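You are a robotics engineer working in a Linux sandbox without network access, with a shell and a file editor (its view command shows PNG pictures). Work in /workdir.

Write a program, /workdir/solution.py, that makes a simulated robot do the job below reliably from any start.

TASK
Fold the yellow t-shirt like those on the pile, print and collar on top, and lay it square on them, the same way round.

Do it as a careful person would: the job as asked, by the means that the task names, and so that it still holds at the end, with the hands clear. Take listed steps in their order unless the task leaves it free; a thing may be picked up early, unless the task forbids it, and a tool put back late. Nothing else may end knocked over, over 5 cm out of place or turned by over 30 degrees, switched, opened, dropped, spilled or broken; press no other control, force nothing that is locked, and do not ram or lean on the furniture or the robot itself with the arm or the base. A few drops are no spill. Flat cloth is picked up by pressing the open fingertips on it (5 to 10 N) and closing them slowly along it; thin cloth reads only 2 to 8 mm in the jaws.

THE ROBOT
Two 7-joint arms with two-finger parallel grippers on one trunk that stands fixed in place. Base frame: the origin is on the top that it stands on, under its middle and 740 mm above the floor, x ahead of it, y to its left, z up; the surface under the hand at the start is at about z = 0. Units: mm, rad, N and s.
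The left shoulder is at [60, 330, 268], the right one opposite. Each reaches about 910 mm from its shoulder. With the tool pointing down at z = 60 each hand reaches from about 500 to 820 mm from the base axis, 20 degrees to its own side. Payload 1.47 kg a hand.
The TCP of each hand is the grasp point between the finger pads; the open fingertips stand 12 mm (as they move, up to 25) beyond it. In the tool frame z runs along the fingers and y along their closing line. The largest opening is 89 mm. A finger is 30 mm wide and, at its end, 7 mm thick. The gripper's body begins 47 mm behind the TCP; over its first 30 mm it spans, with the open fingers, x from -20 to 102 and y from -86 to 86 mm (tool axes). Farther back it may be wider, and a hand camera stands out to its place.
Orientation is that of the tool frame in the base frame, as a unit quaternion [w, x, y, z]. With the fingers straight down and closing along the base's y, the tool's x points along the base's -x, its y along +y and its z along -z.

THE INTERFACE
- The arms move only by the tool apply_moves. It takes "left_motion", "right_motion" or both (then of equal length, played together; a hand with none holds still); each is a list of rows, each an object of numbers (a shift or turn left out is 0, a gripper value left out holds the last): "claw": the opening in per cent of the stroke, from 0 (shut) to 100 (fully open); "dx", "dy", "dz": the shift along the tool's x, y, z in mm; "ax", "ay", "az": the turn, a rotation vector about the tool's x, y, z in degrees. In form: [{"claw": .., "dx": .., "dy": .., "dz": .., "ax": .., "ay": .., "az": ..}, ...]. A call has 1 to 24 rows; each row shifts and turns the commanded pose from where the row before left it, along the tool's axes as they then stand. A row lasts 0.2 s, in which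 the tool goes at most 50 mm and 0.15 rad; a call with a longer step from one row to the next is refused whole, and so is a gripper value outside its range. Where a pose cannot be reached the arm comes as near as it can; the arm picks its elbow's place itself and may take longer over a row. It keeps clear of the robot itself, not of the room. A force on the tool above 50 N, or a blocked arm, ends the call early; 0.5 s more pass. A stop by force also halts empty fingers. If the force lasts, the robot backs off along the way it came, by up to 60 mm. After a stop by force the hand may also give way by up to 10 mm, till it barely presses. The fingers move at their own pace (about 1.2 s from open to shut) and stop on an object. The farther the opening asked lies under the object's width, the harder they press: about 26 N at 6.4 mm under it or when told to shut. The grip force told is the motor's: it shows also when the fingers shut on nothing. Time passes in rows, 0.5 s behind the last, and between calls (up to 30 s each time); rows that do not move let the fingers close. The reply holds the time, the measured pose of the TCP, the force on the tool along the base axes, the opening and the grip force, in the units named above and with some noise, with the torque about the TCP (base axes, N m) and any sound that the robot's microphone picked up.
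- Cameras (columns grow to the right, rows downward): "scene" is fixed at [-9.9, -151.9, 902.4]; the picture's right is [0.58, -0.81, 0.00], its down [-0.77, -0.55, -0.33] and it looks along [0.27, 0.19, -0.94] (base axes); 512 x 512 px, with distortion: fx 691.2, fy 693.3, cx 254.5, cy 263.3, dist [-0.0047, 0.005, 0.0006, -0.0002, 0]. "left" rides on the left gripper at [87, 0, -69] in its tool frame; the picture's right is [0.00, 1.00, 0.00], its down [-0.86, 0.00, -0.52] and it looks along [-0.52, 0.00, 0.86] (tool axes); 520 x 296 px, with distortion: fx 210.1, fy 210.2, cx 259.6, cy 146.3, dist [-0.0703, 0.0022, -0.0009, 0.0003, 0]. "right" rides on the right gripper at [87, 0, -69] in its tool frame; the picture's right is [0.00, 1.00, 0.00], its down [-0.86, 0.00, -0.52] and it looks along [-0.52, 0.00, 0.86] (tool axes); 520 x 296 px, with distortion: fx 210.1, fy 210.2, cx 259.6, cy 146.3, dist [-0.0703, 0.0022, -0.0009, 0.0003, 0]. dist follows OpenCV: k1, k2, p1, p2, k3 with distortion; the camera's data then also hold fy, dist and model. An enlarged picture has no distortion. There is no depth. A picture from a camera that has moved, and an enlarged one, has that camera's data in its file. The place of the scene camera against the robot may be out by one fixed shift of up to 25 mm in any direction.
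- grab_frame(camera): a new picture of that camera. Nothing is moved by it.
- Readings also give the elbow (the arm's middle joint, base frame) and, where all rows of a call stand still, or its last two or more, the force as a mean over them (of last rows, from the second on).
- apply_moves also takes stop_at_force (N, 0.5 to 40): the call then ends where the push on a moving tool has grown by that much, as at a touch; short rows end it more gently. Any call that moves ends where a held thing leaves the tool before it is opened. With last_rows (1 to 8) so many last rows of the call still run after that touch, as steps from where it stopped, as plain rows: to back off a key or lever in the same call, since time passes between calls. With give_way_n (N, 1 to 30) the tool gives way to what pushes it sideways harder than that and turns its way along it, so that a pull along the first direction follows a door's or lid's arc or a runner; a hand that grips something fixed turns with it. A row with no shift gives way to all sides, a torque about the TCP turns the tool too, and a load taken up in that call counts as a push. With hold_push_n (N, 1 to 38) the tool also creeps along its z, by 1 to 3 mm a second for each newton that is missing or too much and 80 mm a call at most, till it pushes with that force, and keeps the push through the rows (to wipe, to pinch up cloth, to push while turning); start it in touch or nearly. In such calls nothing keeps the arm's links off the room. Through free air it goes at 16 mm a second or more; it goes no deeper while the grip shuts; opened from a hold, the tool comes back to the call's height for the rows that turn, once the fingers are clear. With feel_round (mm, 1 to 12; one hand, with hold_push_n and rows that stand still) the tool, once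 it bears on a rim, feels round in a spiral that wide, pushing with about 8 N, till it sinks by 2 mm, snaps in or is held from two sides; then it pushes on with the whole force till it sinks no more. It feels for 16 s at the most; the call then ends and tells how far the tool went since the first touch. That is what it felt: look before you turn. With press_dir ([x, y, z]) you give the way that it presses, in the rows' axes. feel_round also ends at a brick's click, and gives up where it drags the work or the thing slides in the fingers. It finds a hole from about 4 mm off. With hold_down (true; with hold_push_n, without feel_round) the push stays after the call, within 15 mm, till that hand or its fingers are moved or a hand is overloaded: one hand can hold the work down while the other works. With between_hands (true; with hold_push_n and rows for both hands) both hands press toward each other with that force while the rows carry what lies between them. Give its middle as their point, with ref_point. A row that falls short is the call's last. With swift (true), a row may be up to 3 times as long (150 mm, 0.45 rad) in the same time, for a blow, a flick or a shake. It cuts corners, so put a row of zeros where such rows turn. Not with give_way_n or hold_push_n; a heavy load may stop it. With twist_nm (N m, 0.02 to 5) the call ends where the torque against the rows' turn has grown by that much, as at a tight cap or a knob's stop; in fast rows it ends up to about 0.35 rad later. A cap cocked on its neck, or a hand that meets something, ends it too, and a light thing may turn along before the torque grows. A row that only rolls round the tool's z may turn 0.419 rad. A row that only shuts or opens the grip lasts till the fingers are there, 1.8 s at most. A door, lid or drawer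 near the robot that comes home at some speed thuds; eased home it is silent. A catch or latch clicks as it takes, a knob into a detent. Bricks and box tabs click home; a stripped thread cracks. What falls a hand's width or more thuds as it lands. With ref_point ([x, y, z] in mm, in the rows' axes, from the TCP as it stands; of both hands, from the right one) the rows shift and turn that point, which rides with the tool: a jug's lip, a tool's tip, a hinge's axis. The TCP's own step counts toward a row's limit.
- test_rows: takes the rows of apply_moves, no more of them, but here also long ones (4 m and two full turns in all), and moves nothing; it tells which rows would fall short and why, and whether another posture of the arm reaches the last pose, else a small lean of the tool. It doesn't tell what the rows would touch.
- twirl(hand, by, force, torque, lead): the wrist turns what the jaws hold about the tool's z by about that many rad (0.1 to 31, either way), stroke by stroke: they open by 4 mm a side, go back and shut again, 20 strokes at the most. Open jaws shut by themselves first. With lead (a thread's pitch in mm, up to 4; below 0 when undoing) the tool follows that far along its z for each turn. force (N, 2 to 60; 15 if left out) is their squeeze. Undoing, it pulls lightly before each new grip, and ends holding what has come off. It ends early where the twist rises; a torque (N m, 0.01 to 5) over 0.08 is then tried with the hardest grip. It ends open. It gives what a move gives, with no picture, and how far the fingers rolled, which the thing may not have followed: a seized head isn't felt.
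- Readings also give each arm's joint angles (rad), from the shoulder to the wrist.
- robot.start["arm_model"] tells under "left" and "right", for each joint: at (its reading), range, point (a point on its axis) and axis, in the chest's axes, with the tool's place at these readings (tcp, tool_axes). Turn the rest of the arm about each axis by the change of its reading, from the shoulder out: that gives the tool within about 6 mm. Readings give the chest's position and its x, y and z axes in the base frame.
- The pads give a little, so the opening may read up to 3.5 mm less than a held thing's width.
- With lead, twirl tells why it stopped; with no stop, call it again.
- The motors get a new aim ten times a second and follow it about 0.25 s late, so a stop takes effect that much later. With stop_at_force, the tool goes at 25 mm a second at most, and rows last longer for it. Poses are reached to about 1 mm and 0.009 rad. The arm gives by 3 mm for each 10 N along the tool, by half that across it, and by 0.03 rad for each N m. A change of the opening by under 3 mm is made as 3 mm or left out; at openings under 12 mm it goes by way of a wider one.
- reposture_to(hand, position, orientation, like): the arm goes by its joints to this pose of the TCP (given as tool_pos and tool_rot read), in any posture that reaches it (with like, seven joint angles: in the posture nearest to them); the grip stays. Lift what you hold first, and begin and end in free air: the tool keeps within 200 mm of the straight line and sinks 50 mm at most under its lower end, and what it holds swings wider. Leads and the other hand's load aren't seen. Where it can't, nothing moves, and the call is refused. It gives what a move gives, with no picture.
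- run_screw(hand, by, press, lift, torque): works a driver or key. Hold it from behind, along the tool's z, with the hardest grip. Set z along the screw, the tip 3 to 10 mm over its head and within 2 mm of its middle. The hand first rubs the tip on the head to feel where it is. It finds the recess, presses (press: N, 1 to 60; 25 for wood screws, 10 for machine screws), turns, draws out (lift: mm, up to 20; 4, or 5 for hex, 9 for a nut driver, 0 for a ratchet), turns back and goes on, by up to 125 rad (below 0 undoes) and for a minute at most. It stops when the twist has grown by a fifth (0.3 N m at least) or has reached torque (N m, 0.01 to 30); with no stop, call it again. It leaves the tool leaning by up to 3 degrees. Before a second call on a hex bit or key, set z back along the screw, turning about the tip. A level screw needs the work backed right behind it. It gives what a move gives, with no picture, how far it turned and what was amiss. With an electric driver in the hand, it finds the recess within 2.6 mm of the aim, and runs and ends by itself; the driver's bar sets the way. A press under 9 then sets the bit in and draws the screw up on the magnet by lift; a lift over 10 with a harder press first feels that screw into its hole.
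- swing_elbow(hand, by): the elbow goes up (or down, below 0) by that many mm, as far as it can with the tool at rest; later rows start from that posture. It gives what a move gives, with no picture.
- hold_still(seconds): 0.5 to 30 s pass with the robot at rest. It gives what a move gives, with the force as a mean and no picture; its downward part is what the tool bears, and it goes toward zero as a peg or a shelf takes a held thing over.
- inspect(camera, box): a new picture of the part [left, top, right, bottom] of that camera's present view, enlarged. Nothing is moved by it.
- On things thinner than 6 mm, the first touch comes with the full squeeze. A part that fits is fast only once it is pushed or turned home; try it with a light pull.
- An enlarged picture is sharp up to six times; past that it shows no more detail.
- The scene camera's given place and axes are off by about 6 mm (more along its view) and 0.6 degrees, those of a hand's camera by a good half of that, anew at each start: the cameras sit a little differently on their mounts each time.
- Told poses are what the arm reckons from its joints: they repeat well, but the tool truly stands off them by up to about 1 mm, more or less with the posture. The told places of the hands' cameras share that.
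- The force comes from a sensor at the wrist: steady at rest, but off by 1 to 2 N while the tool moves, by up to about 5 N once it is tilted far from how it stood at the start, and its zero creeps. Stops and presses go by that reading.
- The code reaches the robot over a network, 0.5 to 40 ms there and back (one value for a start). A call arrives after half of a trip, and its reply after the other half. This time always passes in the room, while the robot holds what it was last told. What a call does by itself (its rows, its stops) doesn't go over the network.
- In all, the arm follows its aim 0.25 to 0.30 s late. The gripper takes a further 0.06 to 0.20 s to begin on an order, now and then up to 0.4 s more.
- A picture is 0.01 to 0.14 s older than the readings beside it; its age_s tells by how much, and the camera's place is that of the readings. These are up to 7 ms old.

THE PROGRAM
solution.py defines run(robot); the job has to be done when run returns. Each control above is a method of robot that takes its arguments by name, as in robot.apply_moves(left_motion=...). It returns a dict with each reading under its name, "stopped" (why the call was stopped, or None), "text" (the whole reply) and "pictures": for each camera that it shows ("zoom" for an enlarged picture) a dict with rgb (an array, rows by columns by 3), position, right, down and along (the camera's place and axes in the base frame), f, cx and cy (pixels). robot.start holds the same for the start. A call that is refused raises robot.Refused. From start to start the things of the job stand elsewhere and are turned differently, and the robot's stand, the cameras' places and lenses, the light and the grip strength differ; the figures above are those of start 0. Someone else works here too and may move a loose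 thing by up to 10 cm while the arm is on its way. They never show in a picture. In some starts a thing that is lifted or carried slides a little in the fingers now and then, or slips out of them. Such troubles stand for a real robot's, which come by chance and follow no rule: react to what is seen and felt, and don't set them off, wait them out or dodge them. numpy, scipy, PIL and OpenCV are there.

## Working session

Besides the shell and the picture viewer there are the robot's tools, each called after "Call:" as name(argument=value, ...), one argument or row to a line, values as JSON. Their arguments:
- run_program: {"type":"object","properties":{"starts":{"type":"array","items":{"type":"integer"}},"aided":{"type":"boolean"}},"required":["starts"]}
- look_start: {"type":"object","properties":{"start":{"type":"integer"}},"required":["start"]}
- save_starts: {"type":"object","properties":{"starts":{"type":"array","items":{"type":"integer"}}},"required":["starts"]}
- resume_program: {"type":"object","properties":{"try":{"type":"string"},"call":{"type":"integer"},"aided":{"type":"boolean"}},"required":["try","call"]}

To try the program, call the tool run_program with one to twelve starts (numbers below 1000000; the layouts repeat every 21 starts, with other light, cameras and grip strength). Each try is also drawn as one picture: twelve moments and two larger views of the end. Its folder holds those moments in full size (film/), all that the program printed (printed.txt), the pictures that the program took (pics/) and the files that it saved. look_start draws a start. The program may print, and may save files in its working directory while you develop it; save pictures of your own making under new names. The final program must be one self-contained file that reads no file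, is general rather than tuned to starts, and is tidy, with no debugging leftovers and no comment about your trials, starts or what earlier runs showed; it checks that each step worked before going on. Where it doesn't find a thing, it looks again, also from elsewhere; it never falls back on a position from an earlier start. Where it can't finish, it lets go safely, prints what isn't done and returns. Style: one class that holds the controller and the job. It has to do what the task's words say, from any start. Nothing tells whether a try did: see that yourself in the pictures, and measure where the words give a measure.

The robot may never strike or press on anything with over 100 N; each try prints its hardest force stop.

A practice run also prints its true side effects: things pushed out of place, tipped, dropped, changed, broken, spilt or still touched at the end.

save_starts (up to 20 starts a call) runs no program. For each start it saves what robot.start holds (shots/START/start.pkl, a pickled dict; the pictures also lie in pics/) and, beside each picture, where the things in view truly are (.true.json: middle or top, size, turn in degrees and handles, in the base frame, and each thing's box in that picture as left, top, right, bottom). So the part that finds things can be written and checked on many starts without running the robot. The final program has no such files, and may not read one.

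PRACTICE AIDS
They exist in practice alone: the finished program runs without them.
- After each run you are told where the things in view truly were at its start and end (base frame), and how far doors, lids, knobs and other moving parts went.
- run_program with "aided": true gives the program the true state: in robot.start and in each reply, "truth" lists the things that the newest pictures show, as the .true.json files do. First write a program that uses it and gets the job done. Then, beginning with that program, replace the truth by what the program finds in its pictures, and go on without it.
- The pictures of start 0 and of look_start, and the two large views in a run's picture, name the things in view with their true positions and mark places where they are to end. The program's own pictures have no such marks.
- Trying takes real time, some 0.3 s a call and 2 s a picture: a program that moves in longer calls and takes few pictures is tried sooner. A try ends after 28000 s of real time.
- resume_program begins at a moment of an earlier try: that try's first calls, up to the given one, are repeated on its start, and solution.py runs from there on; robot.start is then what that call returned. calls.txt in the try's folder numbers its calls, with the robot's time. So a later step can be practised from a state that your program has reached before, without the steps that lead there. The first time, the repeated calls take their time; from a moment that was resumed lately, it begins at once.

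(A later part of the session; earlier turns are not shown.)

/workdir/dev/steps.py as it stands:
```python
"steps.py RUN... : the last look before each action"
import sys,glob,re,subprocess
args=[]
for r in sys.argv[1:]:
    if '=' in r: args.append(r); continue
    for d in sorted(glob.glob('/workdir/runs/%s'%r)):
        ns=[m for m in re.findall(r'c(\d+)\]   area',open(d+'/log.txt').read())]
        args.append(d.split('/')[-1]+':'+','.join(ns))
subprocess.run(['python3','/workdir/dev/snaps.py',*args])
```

View /workdir/tmp/a.png

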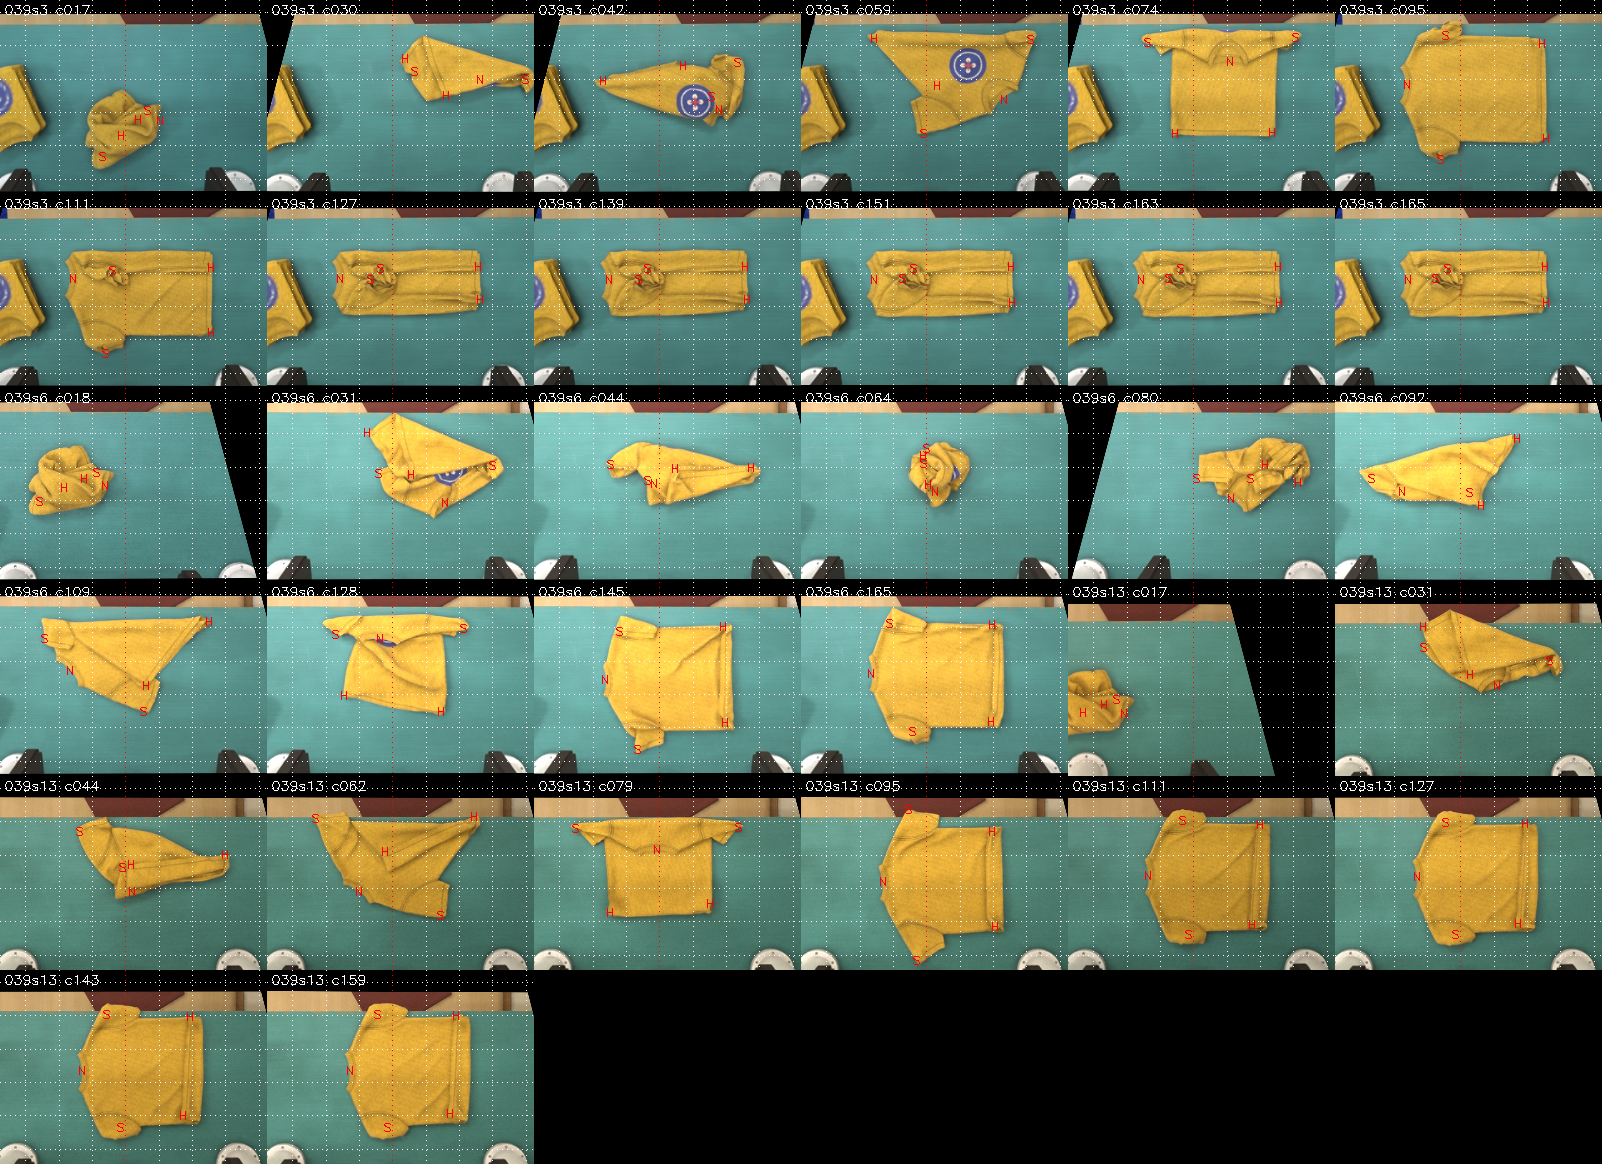

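```bash
cd /workdir; python3 dev/steps.py 039_start0 039_start2 039_start9 res=3; for s in 0 2 9; do echo == $s; grep -v "true\|see_shirt\|> pinch" runs/039_start$s/log.txt | cut -c1-130; done
```

```text
== 0
[1s t=1 c1] > find_pile
[32s t=19 c14]   pile Pile(centre=array([ 263.3, -425. ]), collar=np.float64(-3.366455078125), length=np.float64(214.4487553326292
[42s t=24 c18]   area 35048 print 0
[42s t=24 c18] > trail [ 270. -196.]
[107s t=35 c22]   grip [4.3]
[275s t=56 c31]   area 57552 print 0
[275s t=56 c31] > trail [268. -84.]
[320s t=67 c36]   grip [2.7]
[468s t=85 c44]   area 57072 print 0
[468s t=85 c44] > trail [ 356. -122.]
[510s t=97 c49]   grip [5.1]
[627s t=118 c60]   area 64520 print 0
[627s t=118 c60] > lay_out [array([217.1,  43.5]), array([337.8, 351.7])] False
[703s t=134 c65]   grip [3.9, 3.9]
[1008s t=164 c80]   area 105540 print 5340
[1008s t=164 c80] > lay_out [array([192.9, 211.6]), array([534.9, 217.6])] True
[1069s t=175 c85]   grip [5.1, 3.5]
[1465s t=206 c100]   area 63976 print 0
[1466s t=206 c100] > trail [202. 216.]
[1517s t=216 c105]   grip [7.0]
[1708s t=240 c117]   area 42016 print 0
[1708s t=240 c117] > trail [400.  34.]
[1755s t=252 c122]   grip [6.2]
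[1903s t=273 c134]   area 49124 print 0
[1903s t=273 c134] > trail [320.   6.]
[1957s t=283 c138]   grip [5.1]
[2080s t=302 c146]   area 61696 print 0
[2080s t=302 c146] > trail [ 358. -116.]
[2122s t=313 c151]   grip [5.5]
[2290s t=333 c162]   area 47984 print 0
[2290s t=333 c162] > trail [444. -34.]
[2325s t=344 c167]   grip [7.4]
[2461s t=358 c171] MISHAP the shirt would not lie flat
[2461s t=358 c171] > return_pile
== 2
[1s t=1 c1] > find_pile
[32s t=19 c14]   pile Pile(centre=array([220.5, 536.1]), collar=np.float64(-178.75463569164276), length=np.float64(213.13350741107
[39s t=23 c18]   area 35120 print 0
[39s t=23 c18] > trail [290. 372.]
[95s t=32 c22]   grip [4.1]
[263s t=52 c34]   area 55648 print 888
[263s t=52 c34] > trail [476.  76.]
[345s t=66 c39]   grip [3.2]
[487s t=84 c47]   area 59508 print 0
[487s t=84 c47] > spread [array([394., 138.]), array([ 386., -322.])]
[522s t=96 c52]   grip [4.3, 5.2]
[550s t=99 c53] > stretch 35.10882815132865
[564s t=101 c54]   span 480.0 None
[586s t=104 c57] an arm has no room
[586s t=104 c57] > set_down [360.   0.]
[766s t=133 c70]   area 23092 print 124
[766s t=133 c70] > trail [376.  98.]
[851s t=144 c75]   grip [8.1]
[1133s t=165 c86]   area 46528 print 0
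[1133s t=165 c86] > trail [434. -56.]
[1221s t=178 c90]   grip [5.2]
[1333s t=195 c98]   area 63112 print 4940
[1334s t=195 c98] > spread [array([380., 300.]), array([ 504., -188.])]
[1374s t=209 c103]   grip [4.1, 3.5]
[1417s t=213 c104] > stretch 15.0
[1427s t=214 c105]   span 486.0 None
[1455s t=217 c108] an arm has no room
[1455s t=217 c108] > set_down [360.   0.]
[1642s t=242 c121]   area 29284 print 352
[1642s t=242 c121] > trail [452. -80.]
[1687s t=250 c125]   grip [4.1]
[1839s t=274 c138]   area 51584 print 1556
[1840s t=274 c138] > trail [276. -30.]
[1874s t=285 c143]   grip [6.4]
[2026s t=307 c155]   area 43192 print 2696
[2026s t=307 c155] > trail [430. -34.]
[2057s t=318 c160]   grip [4.3]
[2208s t=341 c172]   area 49060 print 0
[2208s t=341 c172] > trail [428. -60.]
[2249s t=352 c177]   grip [5.5]
[2363s t=365 c181] MISHAP the shirt would not lie flat
[2363s t=365 c181] > return_pile
== 9
[1s t=1 c1] > find_pile
[32s t=19 c14]   pile Pile(centre=array([289.7, 682.9]), collar=np.float64(164.05460357666016), length=np.float64(216.809669482472
[38s t=22 c17]   area 35056 print 0
[38s t=22 c17] > trail [236. 470.]
[86s t=31 c21]   grip [3.6]
[277s t=52 c31]   area 57400 print 1380
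[278s t=52 c31] > trail [520. 102.]
[378s t=68 c36]   grip [3.6]
[503s t=86 c44]   area 54528 print 1500
[503s t=86 c44] > spread [array([344., 174.]), array([ 406., -304.])]
[577s t=103 c49]   grip [4.8, 3.2]
[604s t=106 c50] > stretch 22.803702952528766
[615s t=107 c51]   span 480.0 None
[637s t=111 c54] an arm has no room
[637s t=111 c54] > set_down [360.   0.]
[774s t=134 c67]   area 24112 print 520
[774s t=134 c67] > trail [326.  68.]
[894s t=148 c72]   grip [6.4]
[1152s t=167 c83]   area 31456 print 0
[1152s t=167 c83] > trail [ 256. -176.]
[1201s t=176 c87]   grip [4.4]
[1363s t=194 c95]   area 49860 print 0
[1363s t=194 c95] > spread [array([396., 312.]), array([ 460., -138.])]
[1411s t=206 c100]   grip [4.4, 5.2]
[1460s t=210 c101] > stretch 36.798795356179994
[1485s t=212 c102]   span 465.0 stopped in row 4 (right hand): the force on the tool changed by as much as was asked; the commande
[1627s t=231 c115]   area 100184 print 0
[1627s t=231 c115] > lay_out [array([ 257.5, -131.4]), array([272.6, 180.9])] False
[1705s t=246 c120]   grip [2.4, 4.4]
[1863s t=273 c133]   area 138340 print 6612
[1863s t=273 c133] > lay_out [array([ 518.3, -225.5]), array([ 199.3, -211.2])] True
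[1896s t=285 c138]   grip [2.4, 3.6]
[2172s t=318 c152]   area 99252 print 0
[2173s t=318 c152] > trail [ 170. -224.]
[2202s t=326 c156]   grip [3.6]
[2331s t=348 c169]   area 59356 print 0
[2331s t=348 c169] > trail [446. -82.]
[2362s t=359 c174]   grip [4.4]
[2469s t=371 c178] MISHAP the shirt would not lie flat
[2469s t=371 c178] > return_pile
```

View /workdir/tmp/a.png

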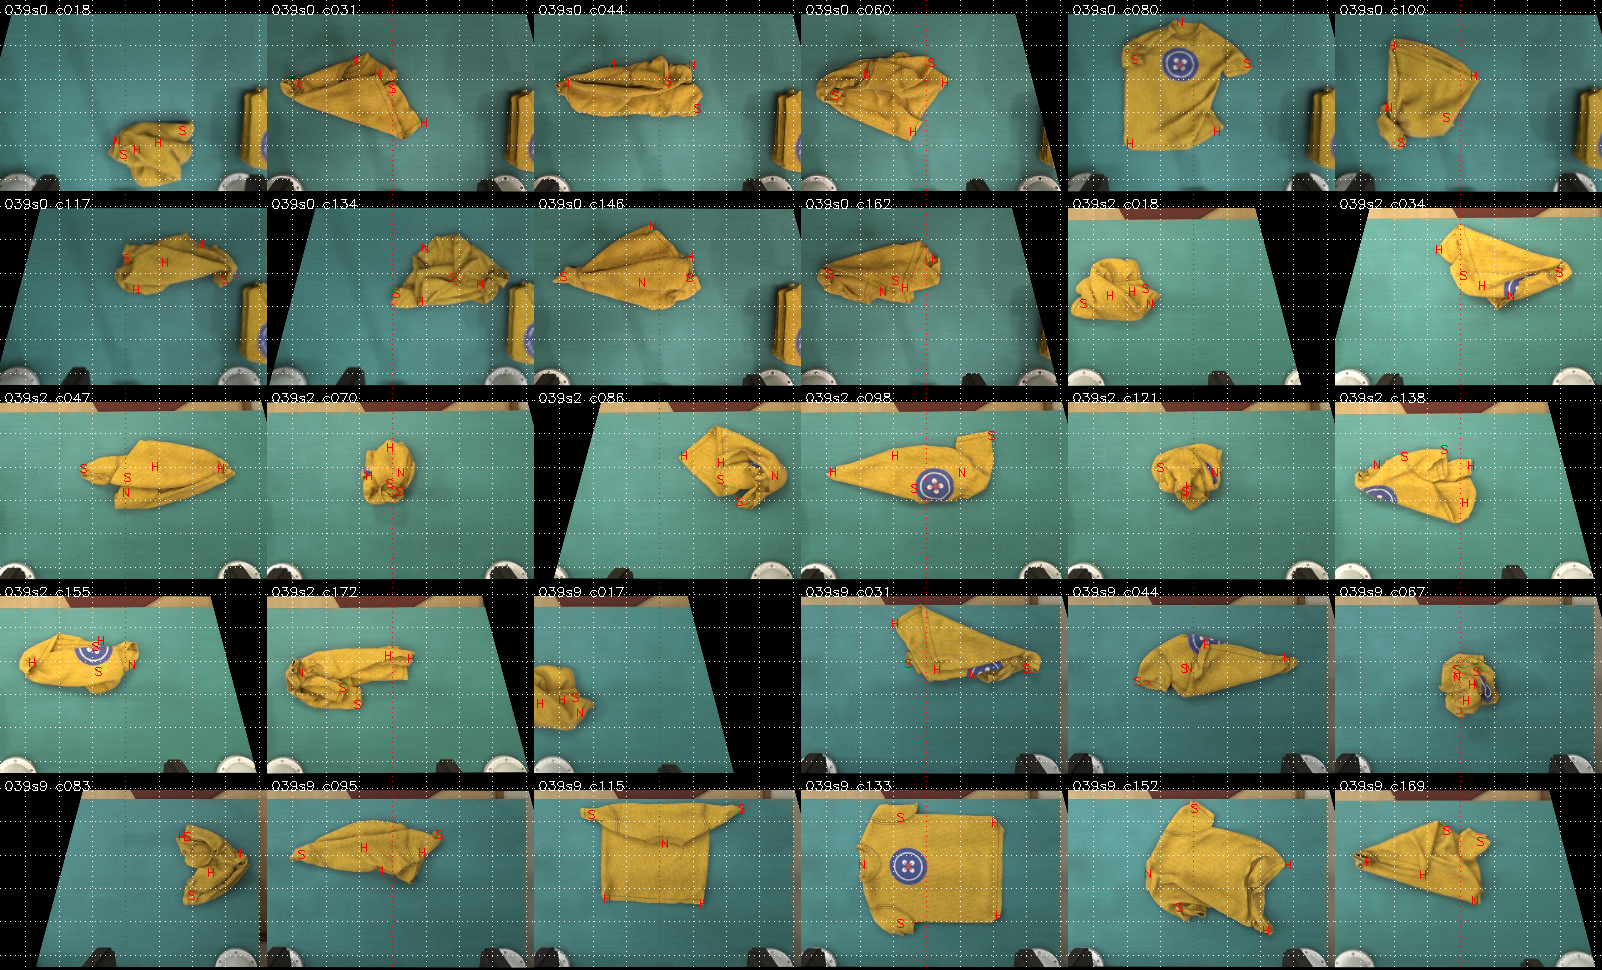

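```bash
cd /workdir; cat > dev/pinches.py <<'E'
import sys,glob,re
for d in sorted(glob.glob('/workdir/runs/%s'%sys.argv[1])):
    try: log=open(d+'/log.txt').read().split('\n')
    except: continue
    acts=[(int(m[1]),m[2]) for l in log if (m:=re.search(r'c(\d+)\] > (trail|spread|lay_out|fold_side|halve|stack|tuck|take_away)',l))]
    for l in open(d+'/moves.txt'):
        if 'hold_push_n' in l:
            c=int(re.search(r' c(\d+)\]',l)[1]); a=[x for n,x in acts if n<c][-1]
            for h,H in (('l','left_motion'),('r','right_motion')):
                if H in l:
                    m=re.search(h+r':\[([^\]]*)\] F\[([^\]]*)\] T\[[^\]]*\] o([\d.]+)',l); p=[int(v) for v in m[1].split(',')]
                    if len(sys.argv)<3 or abs(p[4])>5 or float(m[3])<1.5: print(d.split('/')[-1],c,a,h,p,'F',m[2],'open',m[3])
E
python3 dev/pinches.py '039_*' x; python3 dev/pinches.py '039_*' | wc -l; cat runs/039_start3/pics/*zoom*.json | head -60 | tr -d '\n ' | cut -c1-900; echo; ls runs/039_start3/pics | head
```

```text
039_start0 22 trail r [256, -178, 6, 128, -24, 0] F -1.2, 1.2, 8.8 open 4.3
039_start0 105 trail l [215, 205, 10, -5, 24, 0] F 0.9, -0.1, 6.7 open 7.0
039_start10 60 spread l [383, 156, 6, -83, 12, 0] F -1.3, -0.3, 7.2 open 7.0
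039_start10 77 spread r [267, -188, 5, 34, 12, 0] F 0.4, 0.2, 7.3 open 3.7
039_start10 92 lay_out r [261, -210, 7, -53, 24, 0] F -0.4, -1.3, 7.3 open 0.0
039_start10 104 lay_out r [258, -209, 7, -53, 24, 0] F -0.5, 0.3, 7.9 open 0.0
039_start10 116 lay_out r [255, -203, 7, -54, 24, 0] F -1.4, -0.5, 9.8 open 0.0
039_start10 128 lay_out r [253, -198, 7, -55, 24, 0] F -1.7, -2.4, 10.5 open 0.0
039_start10 140 lay_out r [249, -194, 7, -55, 24, 0] F -0.7, -2.5, 9.1 open 0.0
039_start10 152 lay_out r [248, -195, 7, -51, 24, 0] F -1.5, -1.2, 11.0 open 0.0
039_start13 21 trail l [203, 424, 9, -25, 24, 0] F -0.1, -0.5, 7.1 open 6.8
039_start13 67 spread r [233, -136, 5, 37, 12, 0] F 0.6, -1.0, 5.6 open 2.8
039_start13 84 lay_out l [241, 138, 5, 47, -12, -1] F -1.7, -1.5, 7.8 open 4.0
039_start15 21 trail l [118, 200, 8, -33, 24, 0] F -0.4, 0.8, 6.8 open 4.8
039_start15 78 lay_out l [239, 149, 9, 46, 24, 0] F 0.2, 0.1, 2.3 open 0.0
039_start15 90 lay_out l [238, 141, 4, 43, 12, 0] F -0.5, -0.2, 6.7 open 1.5
039_start15 114 lay_out l [137, -204, 5, -43, -12, 0] F 0.4, 1.1, 6.0 open 4.5
039_start15 146 fold_side r [171, -205, 8, 94, 24, 0] F -1.5, -0.9, 7.2 open 5.2
039_start15 162 halve l [188, 154, 8, 5, 24, 0] F -0.3, 0.9, 7.3 open 2.5
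039_start15 162 halve r [323, 162, 9, 5, 36, 0] F 1.8, -2.0, 6.8 open 2.0
039_start2 22 trail l [295, 357, 8, -63, 24, 0] F 0.4, -0.9, 8.3 open 4.1
039_start3 21 trail l [156, 83, 4, -29, 12, 0] F 0.4, 1.5, 9.0 open 6.8
039_start3 79 lay_out r [253, -215, 8, -45, 24, 0] F 0.9, 0.5, 8.1 open 2.9
039_start3 116 fold_side l [199, 89, 4, -92, 12, 0] F -2.3, -0.2, 5.7 open 3.6
039_start3 116 fold_side r [248, -232, 8, 88, 24, 0] F -1.8, 0.2, 7.7 open 4.0
039_start3 132 halve l [318, 161, 1, -179, 0, 0] F -2.0, -0.1, 8.4 open 0.0
039_start3 132 halve r [455, 161, 3, 1, 12, 0] F -0.1, -1.0, 3.6 open 0.0
039_start3 144 halve l [314, 151, 2, -179, 0, 0] F -1.8, 0.0, 5.6 open 0.0
039_start3 144 halve r [453, 155, 4, 1, 11, 0] F -0.2, -1.8, 3.9 open 0.0
039_start3 156 halve l [315, 157, 1, -179, 0, 0] F -2.3, 0.5, 8.0 open 0.0
039_start3 156 halve r [453, 159, 4, 1, 12, 1] F -0.4, -1.5, 4.2 open 0.0
039_start6 22 trail l [284, 275, 6, -49, 12, 0] F 1.0, 1.6, 7.4 open 6.9
039_start6 151 lay_out r [213, -199, 10, -28, 24, 0] F 3.0, -1.8, 6.4 open 3.7
039_start6 171 lay_out r [230, -201, 11, -43, 24, 0] F 2.6, -1.6, 5.4 open 3.9
039_start9 21 trail l [244, 450, 7, -66, -24, 0] F 0.9, 0.3, 6.1 open 3.6
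039_start9 87 trail r [272, -186, 5, 134, -12, 0] F 1.1, 0.2, 5.8 open 4.4
039_start9 156 trail r [184, -216, 8, 51, 24, 0] F 0.9, 0.4, 7.2 open 3.6
126
{"position":[358.9,371.9,470.2],"right":[-0.865,-0.5019,-0.0015],"down":[-0.4749,0.8175,0.3258],"along":[-0.1623,0.2825,-0.9455],"f":321.7,"cx":259.4,"cy":244.7,"age_s":0.027}{"position":[399.1,260.2,469.5],"right":[-0.8646,-0.5024,-0.0018],"down":[-0.4749,0.8161,0.3292],"along":[-0.1639,0.2855,-0.9443],"f":326.5,"cx":277.6,"cy":171.6,"age_s":0.05}{"position":[450.0,6.9,590.2],"right":[0.0011,-1.0,-0.0028],"down":[-0.9464,-0.0019,0.3231],"along":[-0.3231,0.0023,-0.9464],"f":325.3,"cx":259.4,"cy":212.2,"age_s":0.052}{"position":[450.5,-108.0,590.7],"right":[-0.0014,-1.0,0.0016],"down":[-0.945,0.0018,0.3271],"along":[-0.3271,-0.001,-0.945],"f":325.3,"cx":261.3,"cy":213.1,"age_s":0.036}{"position":[449.5,-107.4,590.8],"right":[0.0038,-1.0,0.0021],"down":[-0.9455,-0.0028,0.3254],"along":[-0.3254,-0.0033,-0.9455],"f":325.3,"cx":261.3,"cy":213.1,"age_s":0.023}{"position":[450.2,-67.7,590.3],"r

000_left.json
000_left.png
000_right.json
000_right.png
000_scene.json
000_scene.png
006_left.json
006_left.png
007_right.json
007_right.png
```

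```bash
cd /workdir; grep -h -B3 "refused" runs/039_start15/log.txt | cut -c1-330; grep -v "true\|see_shirt" runs/039_start10/log.txt | cut -c1-200 | head -40;  grep -v "true\|see_shirt" runs/039_start1/log.txt | cut -c1-260 | head -30; cat dev/why.py
```

```text
[1289s t=208 c103]   area 116508 print 0
[1289s t=208 c103] > lay_out [array([ 421.2, -197.9]), array([ 115. , -207.3])] False
[1292s t=208 c103] > pinch plans 18/0.51 5/0.04
[1296s t=208 c104] reposture_to was refused: it found no way there; nothing moved
--
[2001s t=350 c175] > stack Packet(lie=Lie(origin=array([268.5, -46.9]), axis=array([ 0.1, -1. ])), picks=array([[172.4, -74. ],
       [172.4,  72.2]]), length=np.float64(205.377411025944)) plans 18/0.03 27/0.03
[2002s t=350 c175] > pinch 46 [-0.  1.] 2.6 plans 27/0.03
[2004s t=350 c176] MISHAP reposture_to was refused: it found no way there; nothing moved
[1s t=1 c1] > find_pile
[31s t=18 c14]   pile Pile(centre=array([284.9, 114.4]), collar=np.float64(170.5376739501953), length=np.float64(216.0359709377842), width=np.float64(181.19489886154636), top=np.float64(62.49985948296
[43s t=26 c19]   area 34848 print 0
[44s t=26 c19] > shove [ 80. 226.] plans 0/0.01 7/0.04 2/0.08
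[90s t=46 c24] > check_pile plans 0/0.01
[96s t=48 c27]   pile Pile(centre=array([350.6, 299.5]), collar=np.float64(166.82744598388672), length=np.float64(216.33532744099955), width=np.float64(186.00448474625227), top=np.float64(62.499859482
[104s t=53 c31]   area 34936 print 0
[104s t=53 c31] > trail [260. -90.]
[105s t=53 c31] > pinch 50 plans 0/0.00
[199s t=66 c35]   grip [6.7]
[375s t=82 c43]   area 62452 print 0
[375s t=82 c43] > trail [ 376. -316.]
[376s t=82 c43] > pinch 50 plans 0/0.00
[418s t=91 c47]   grip [3.7]
[538s t=108 c55]   area 59136 print 0
[538s t=108 c55] > spread [array([384., 174.]), array([ 420., -302.])]
[539s t=108 c55] > pinch plans 1/0.02
[578s t=121 c60]   grip [7.0, 3.7]
[609s t=124 c61] > stretch 25.344535604966637
[622s t=125 c62]   span 480.0 None
[721s t=142 c72]   area 93580 print 6088
[721s t=142 c72] > spread [array([ 250., -196.]), array([542., 140.])]
[722s t=142 c72] > pinch plans 2/0.05
[759s t=155 c77]   grip [6.7, 3.7]
[822s t=158 c78] > stretch 41.24569548413979
[851s t=160 c79]   span 443.0 stopped in row 4 (right hand): the force on the tool changed by as much as was asked; the commanded pose now lies on the row's line, as far along as the tool got
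[1004s t=176 c87]   area 96748 print 700
[1004s t=176 c87] > lay_out [array([ 248.3, -225.6]), array([291.7,  86.4])] False
[1005s t=176 c87] > pinch plans 5/0.01
[1160s t=194 c94] the fingers missed the cloth
[1172s t=201 c99]   area 98064 print 704
[1172s t=201 c99] > lay_out [array([ 246.4, -224.8]), array([288.7,  91.1])] False
[1174s t=201 c99] > pinch plans 5/0.02
[1238s t=216 c106] the fingers missed the cloth
[1247s t=223 c111]   area 98348 print 692
[1247s t=223 c111] > lay_out [array([ 235.7, -219.6]), array([288.3,  93.7])] False
[1249s t=223 c111] > pinch plans 5/0.04
[1314s t=239 c118] the fingers missed the cloth
[1325s t=245 c123]   area 98592 print 688
[1326s t=245 c123] > lay_out [array([ 233.1, -216.7]), array([290.3,  96.5])] False
[1s t=1 c1] > find_pile
[33s t=18 c14]   pile Pile(centre=array([201.4, -76.9]), collar=np.float64(-11.309928894042969), length=np.float64(215.37435282985456), width=np.float64(182.85085044663876), top=np.float64(51.75367404165596), mark=array([-38.3,   3.5])) 684 [-592.  890.]
[46s t=26 c19]   area 33860 print 0
[50s t=26 c19] > shove [ 122. -360.] plans 10/0.00 191/1.48 11/0.22 17/0.42
[181s t=56 c26] MISHAP stopped in row 3 (right hand): the held thing left the tool; the commanded pose is now the measured one plans 0/0.01
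[181s t=56 c26] > return_pile
import numpy as np
def why(j,plan,pile,G):
    RADII=G['RADII']; out=[]
    dense=j.subdivide(plan.paths,60); B={}
    for h,poses in dense.items():
        Q,S=j.upright_posture(h,poses); b=B[h]=j.balls(h,Q); st=j.strain(Q,b,S,pile); k=st.argmax()
        out.append(f"{h} strain {st[k]:.2f} at {poses[k].astype(int)} q {Q[k].round(2)} short {S[k]:.0f} rear {(b[k,:,0]-RADII).min():.0f} front {(b[k,:,0]+RADII).max():.0f}")
    if len(B)==2:
        g=np.linalg.norm(B['left'][:,:,None]-B['right'][:,None],axis=-1)-RADII[:,None]-RADII; k=np.unravel_index(g.argmin(),g.shape); out.append(f"gap {g.min():.0f} {list(map(int,k))} {dense['left'][k[0]].astype(int)} {dense['right'][k[0]].astype(int)}")
    return '\n   '.join(out)
```

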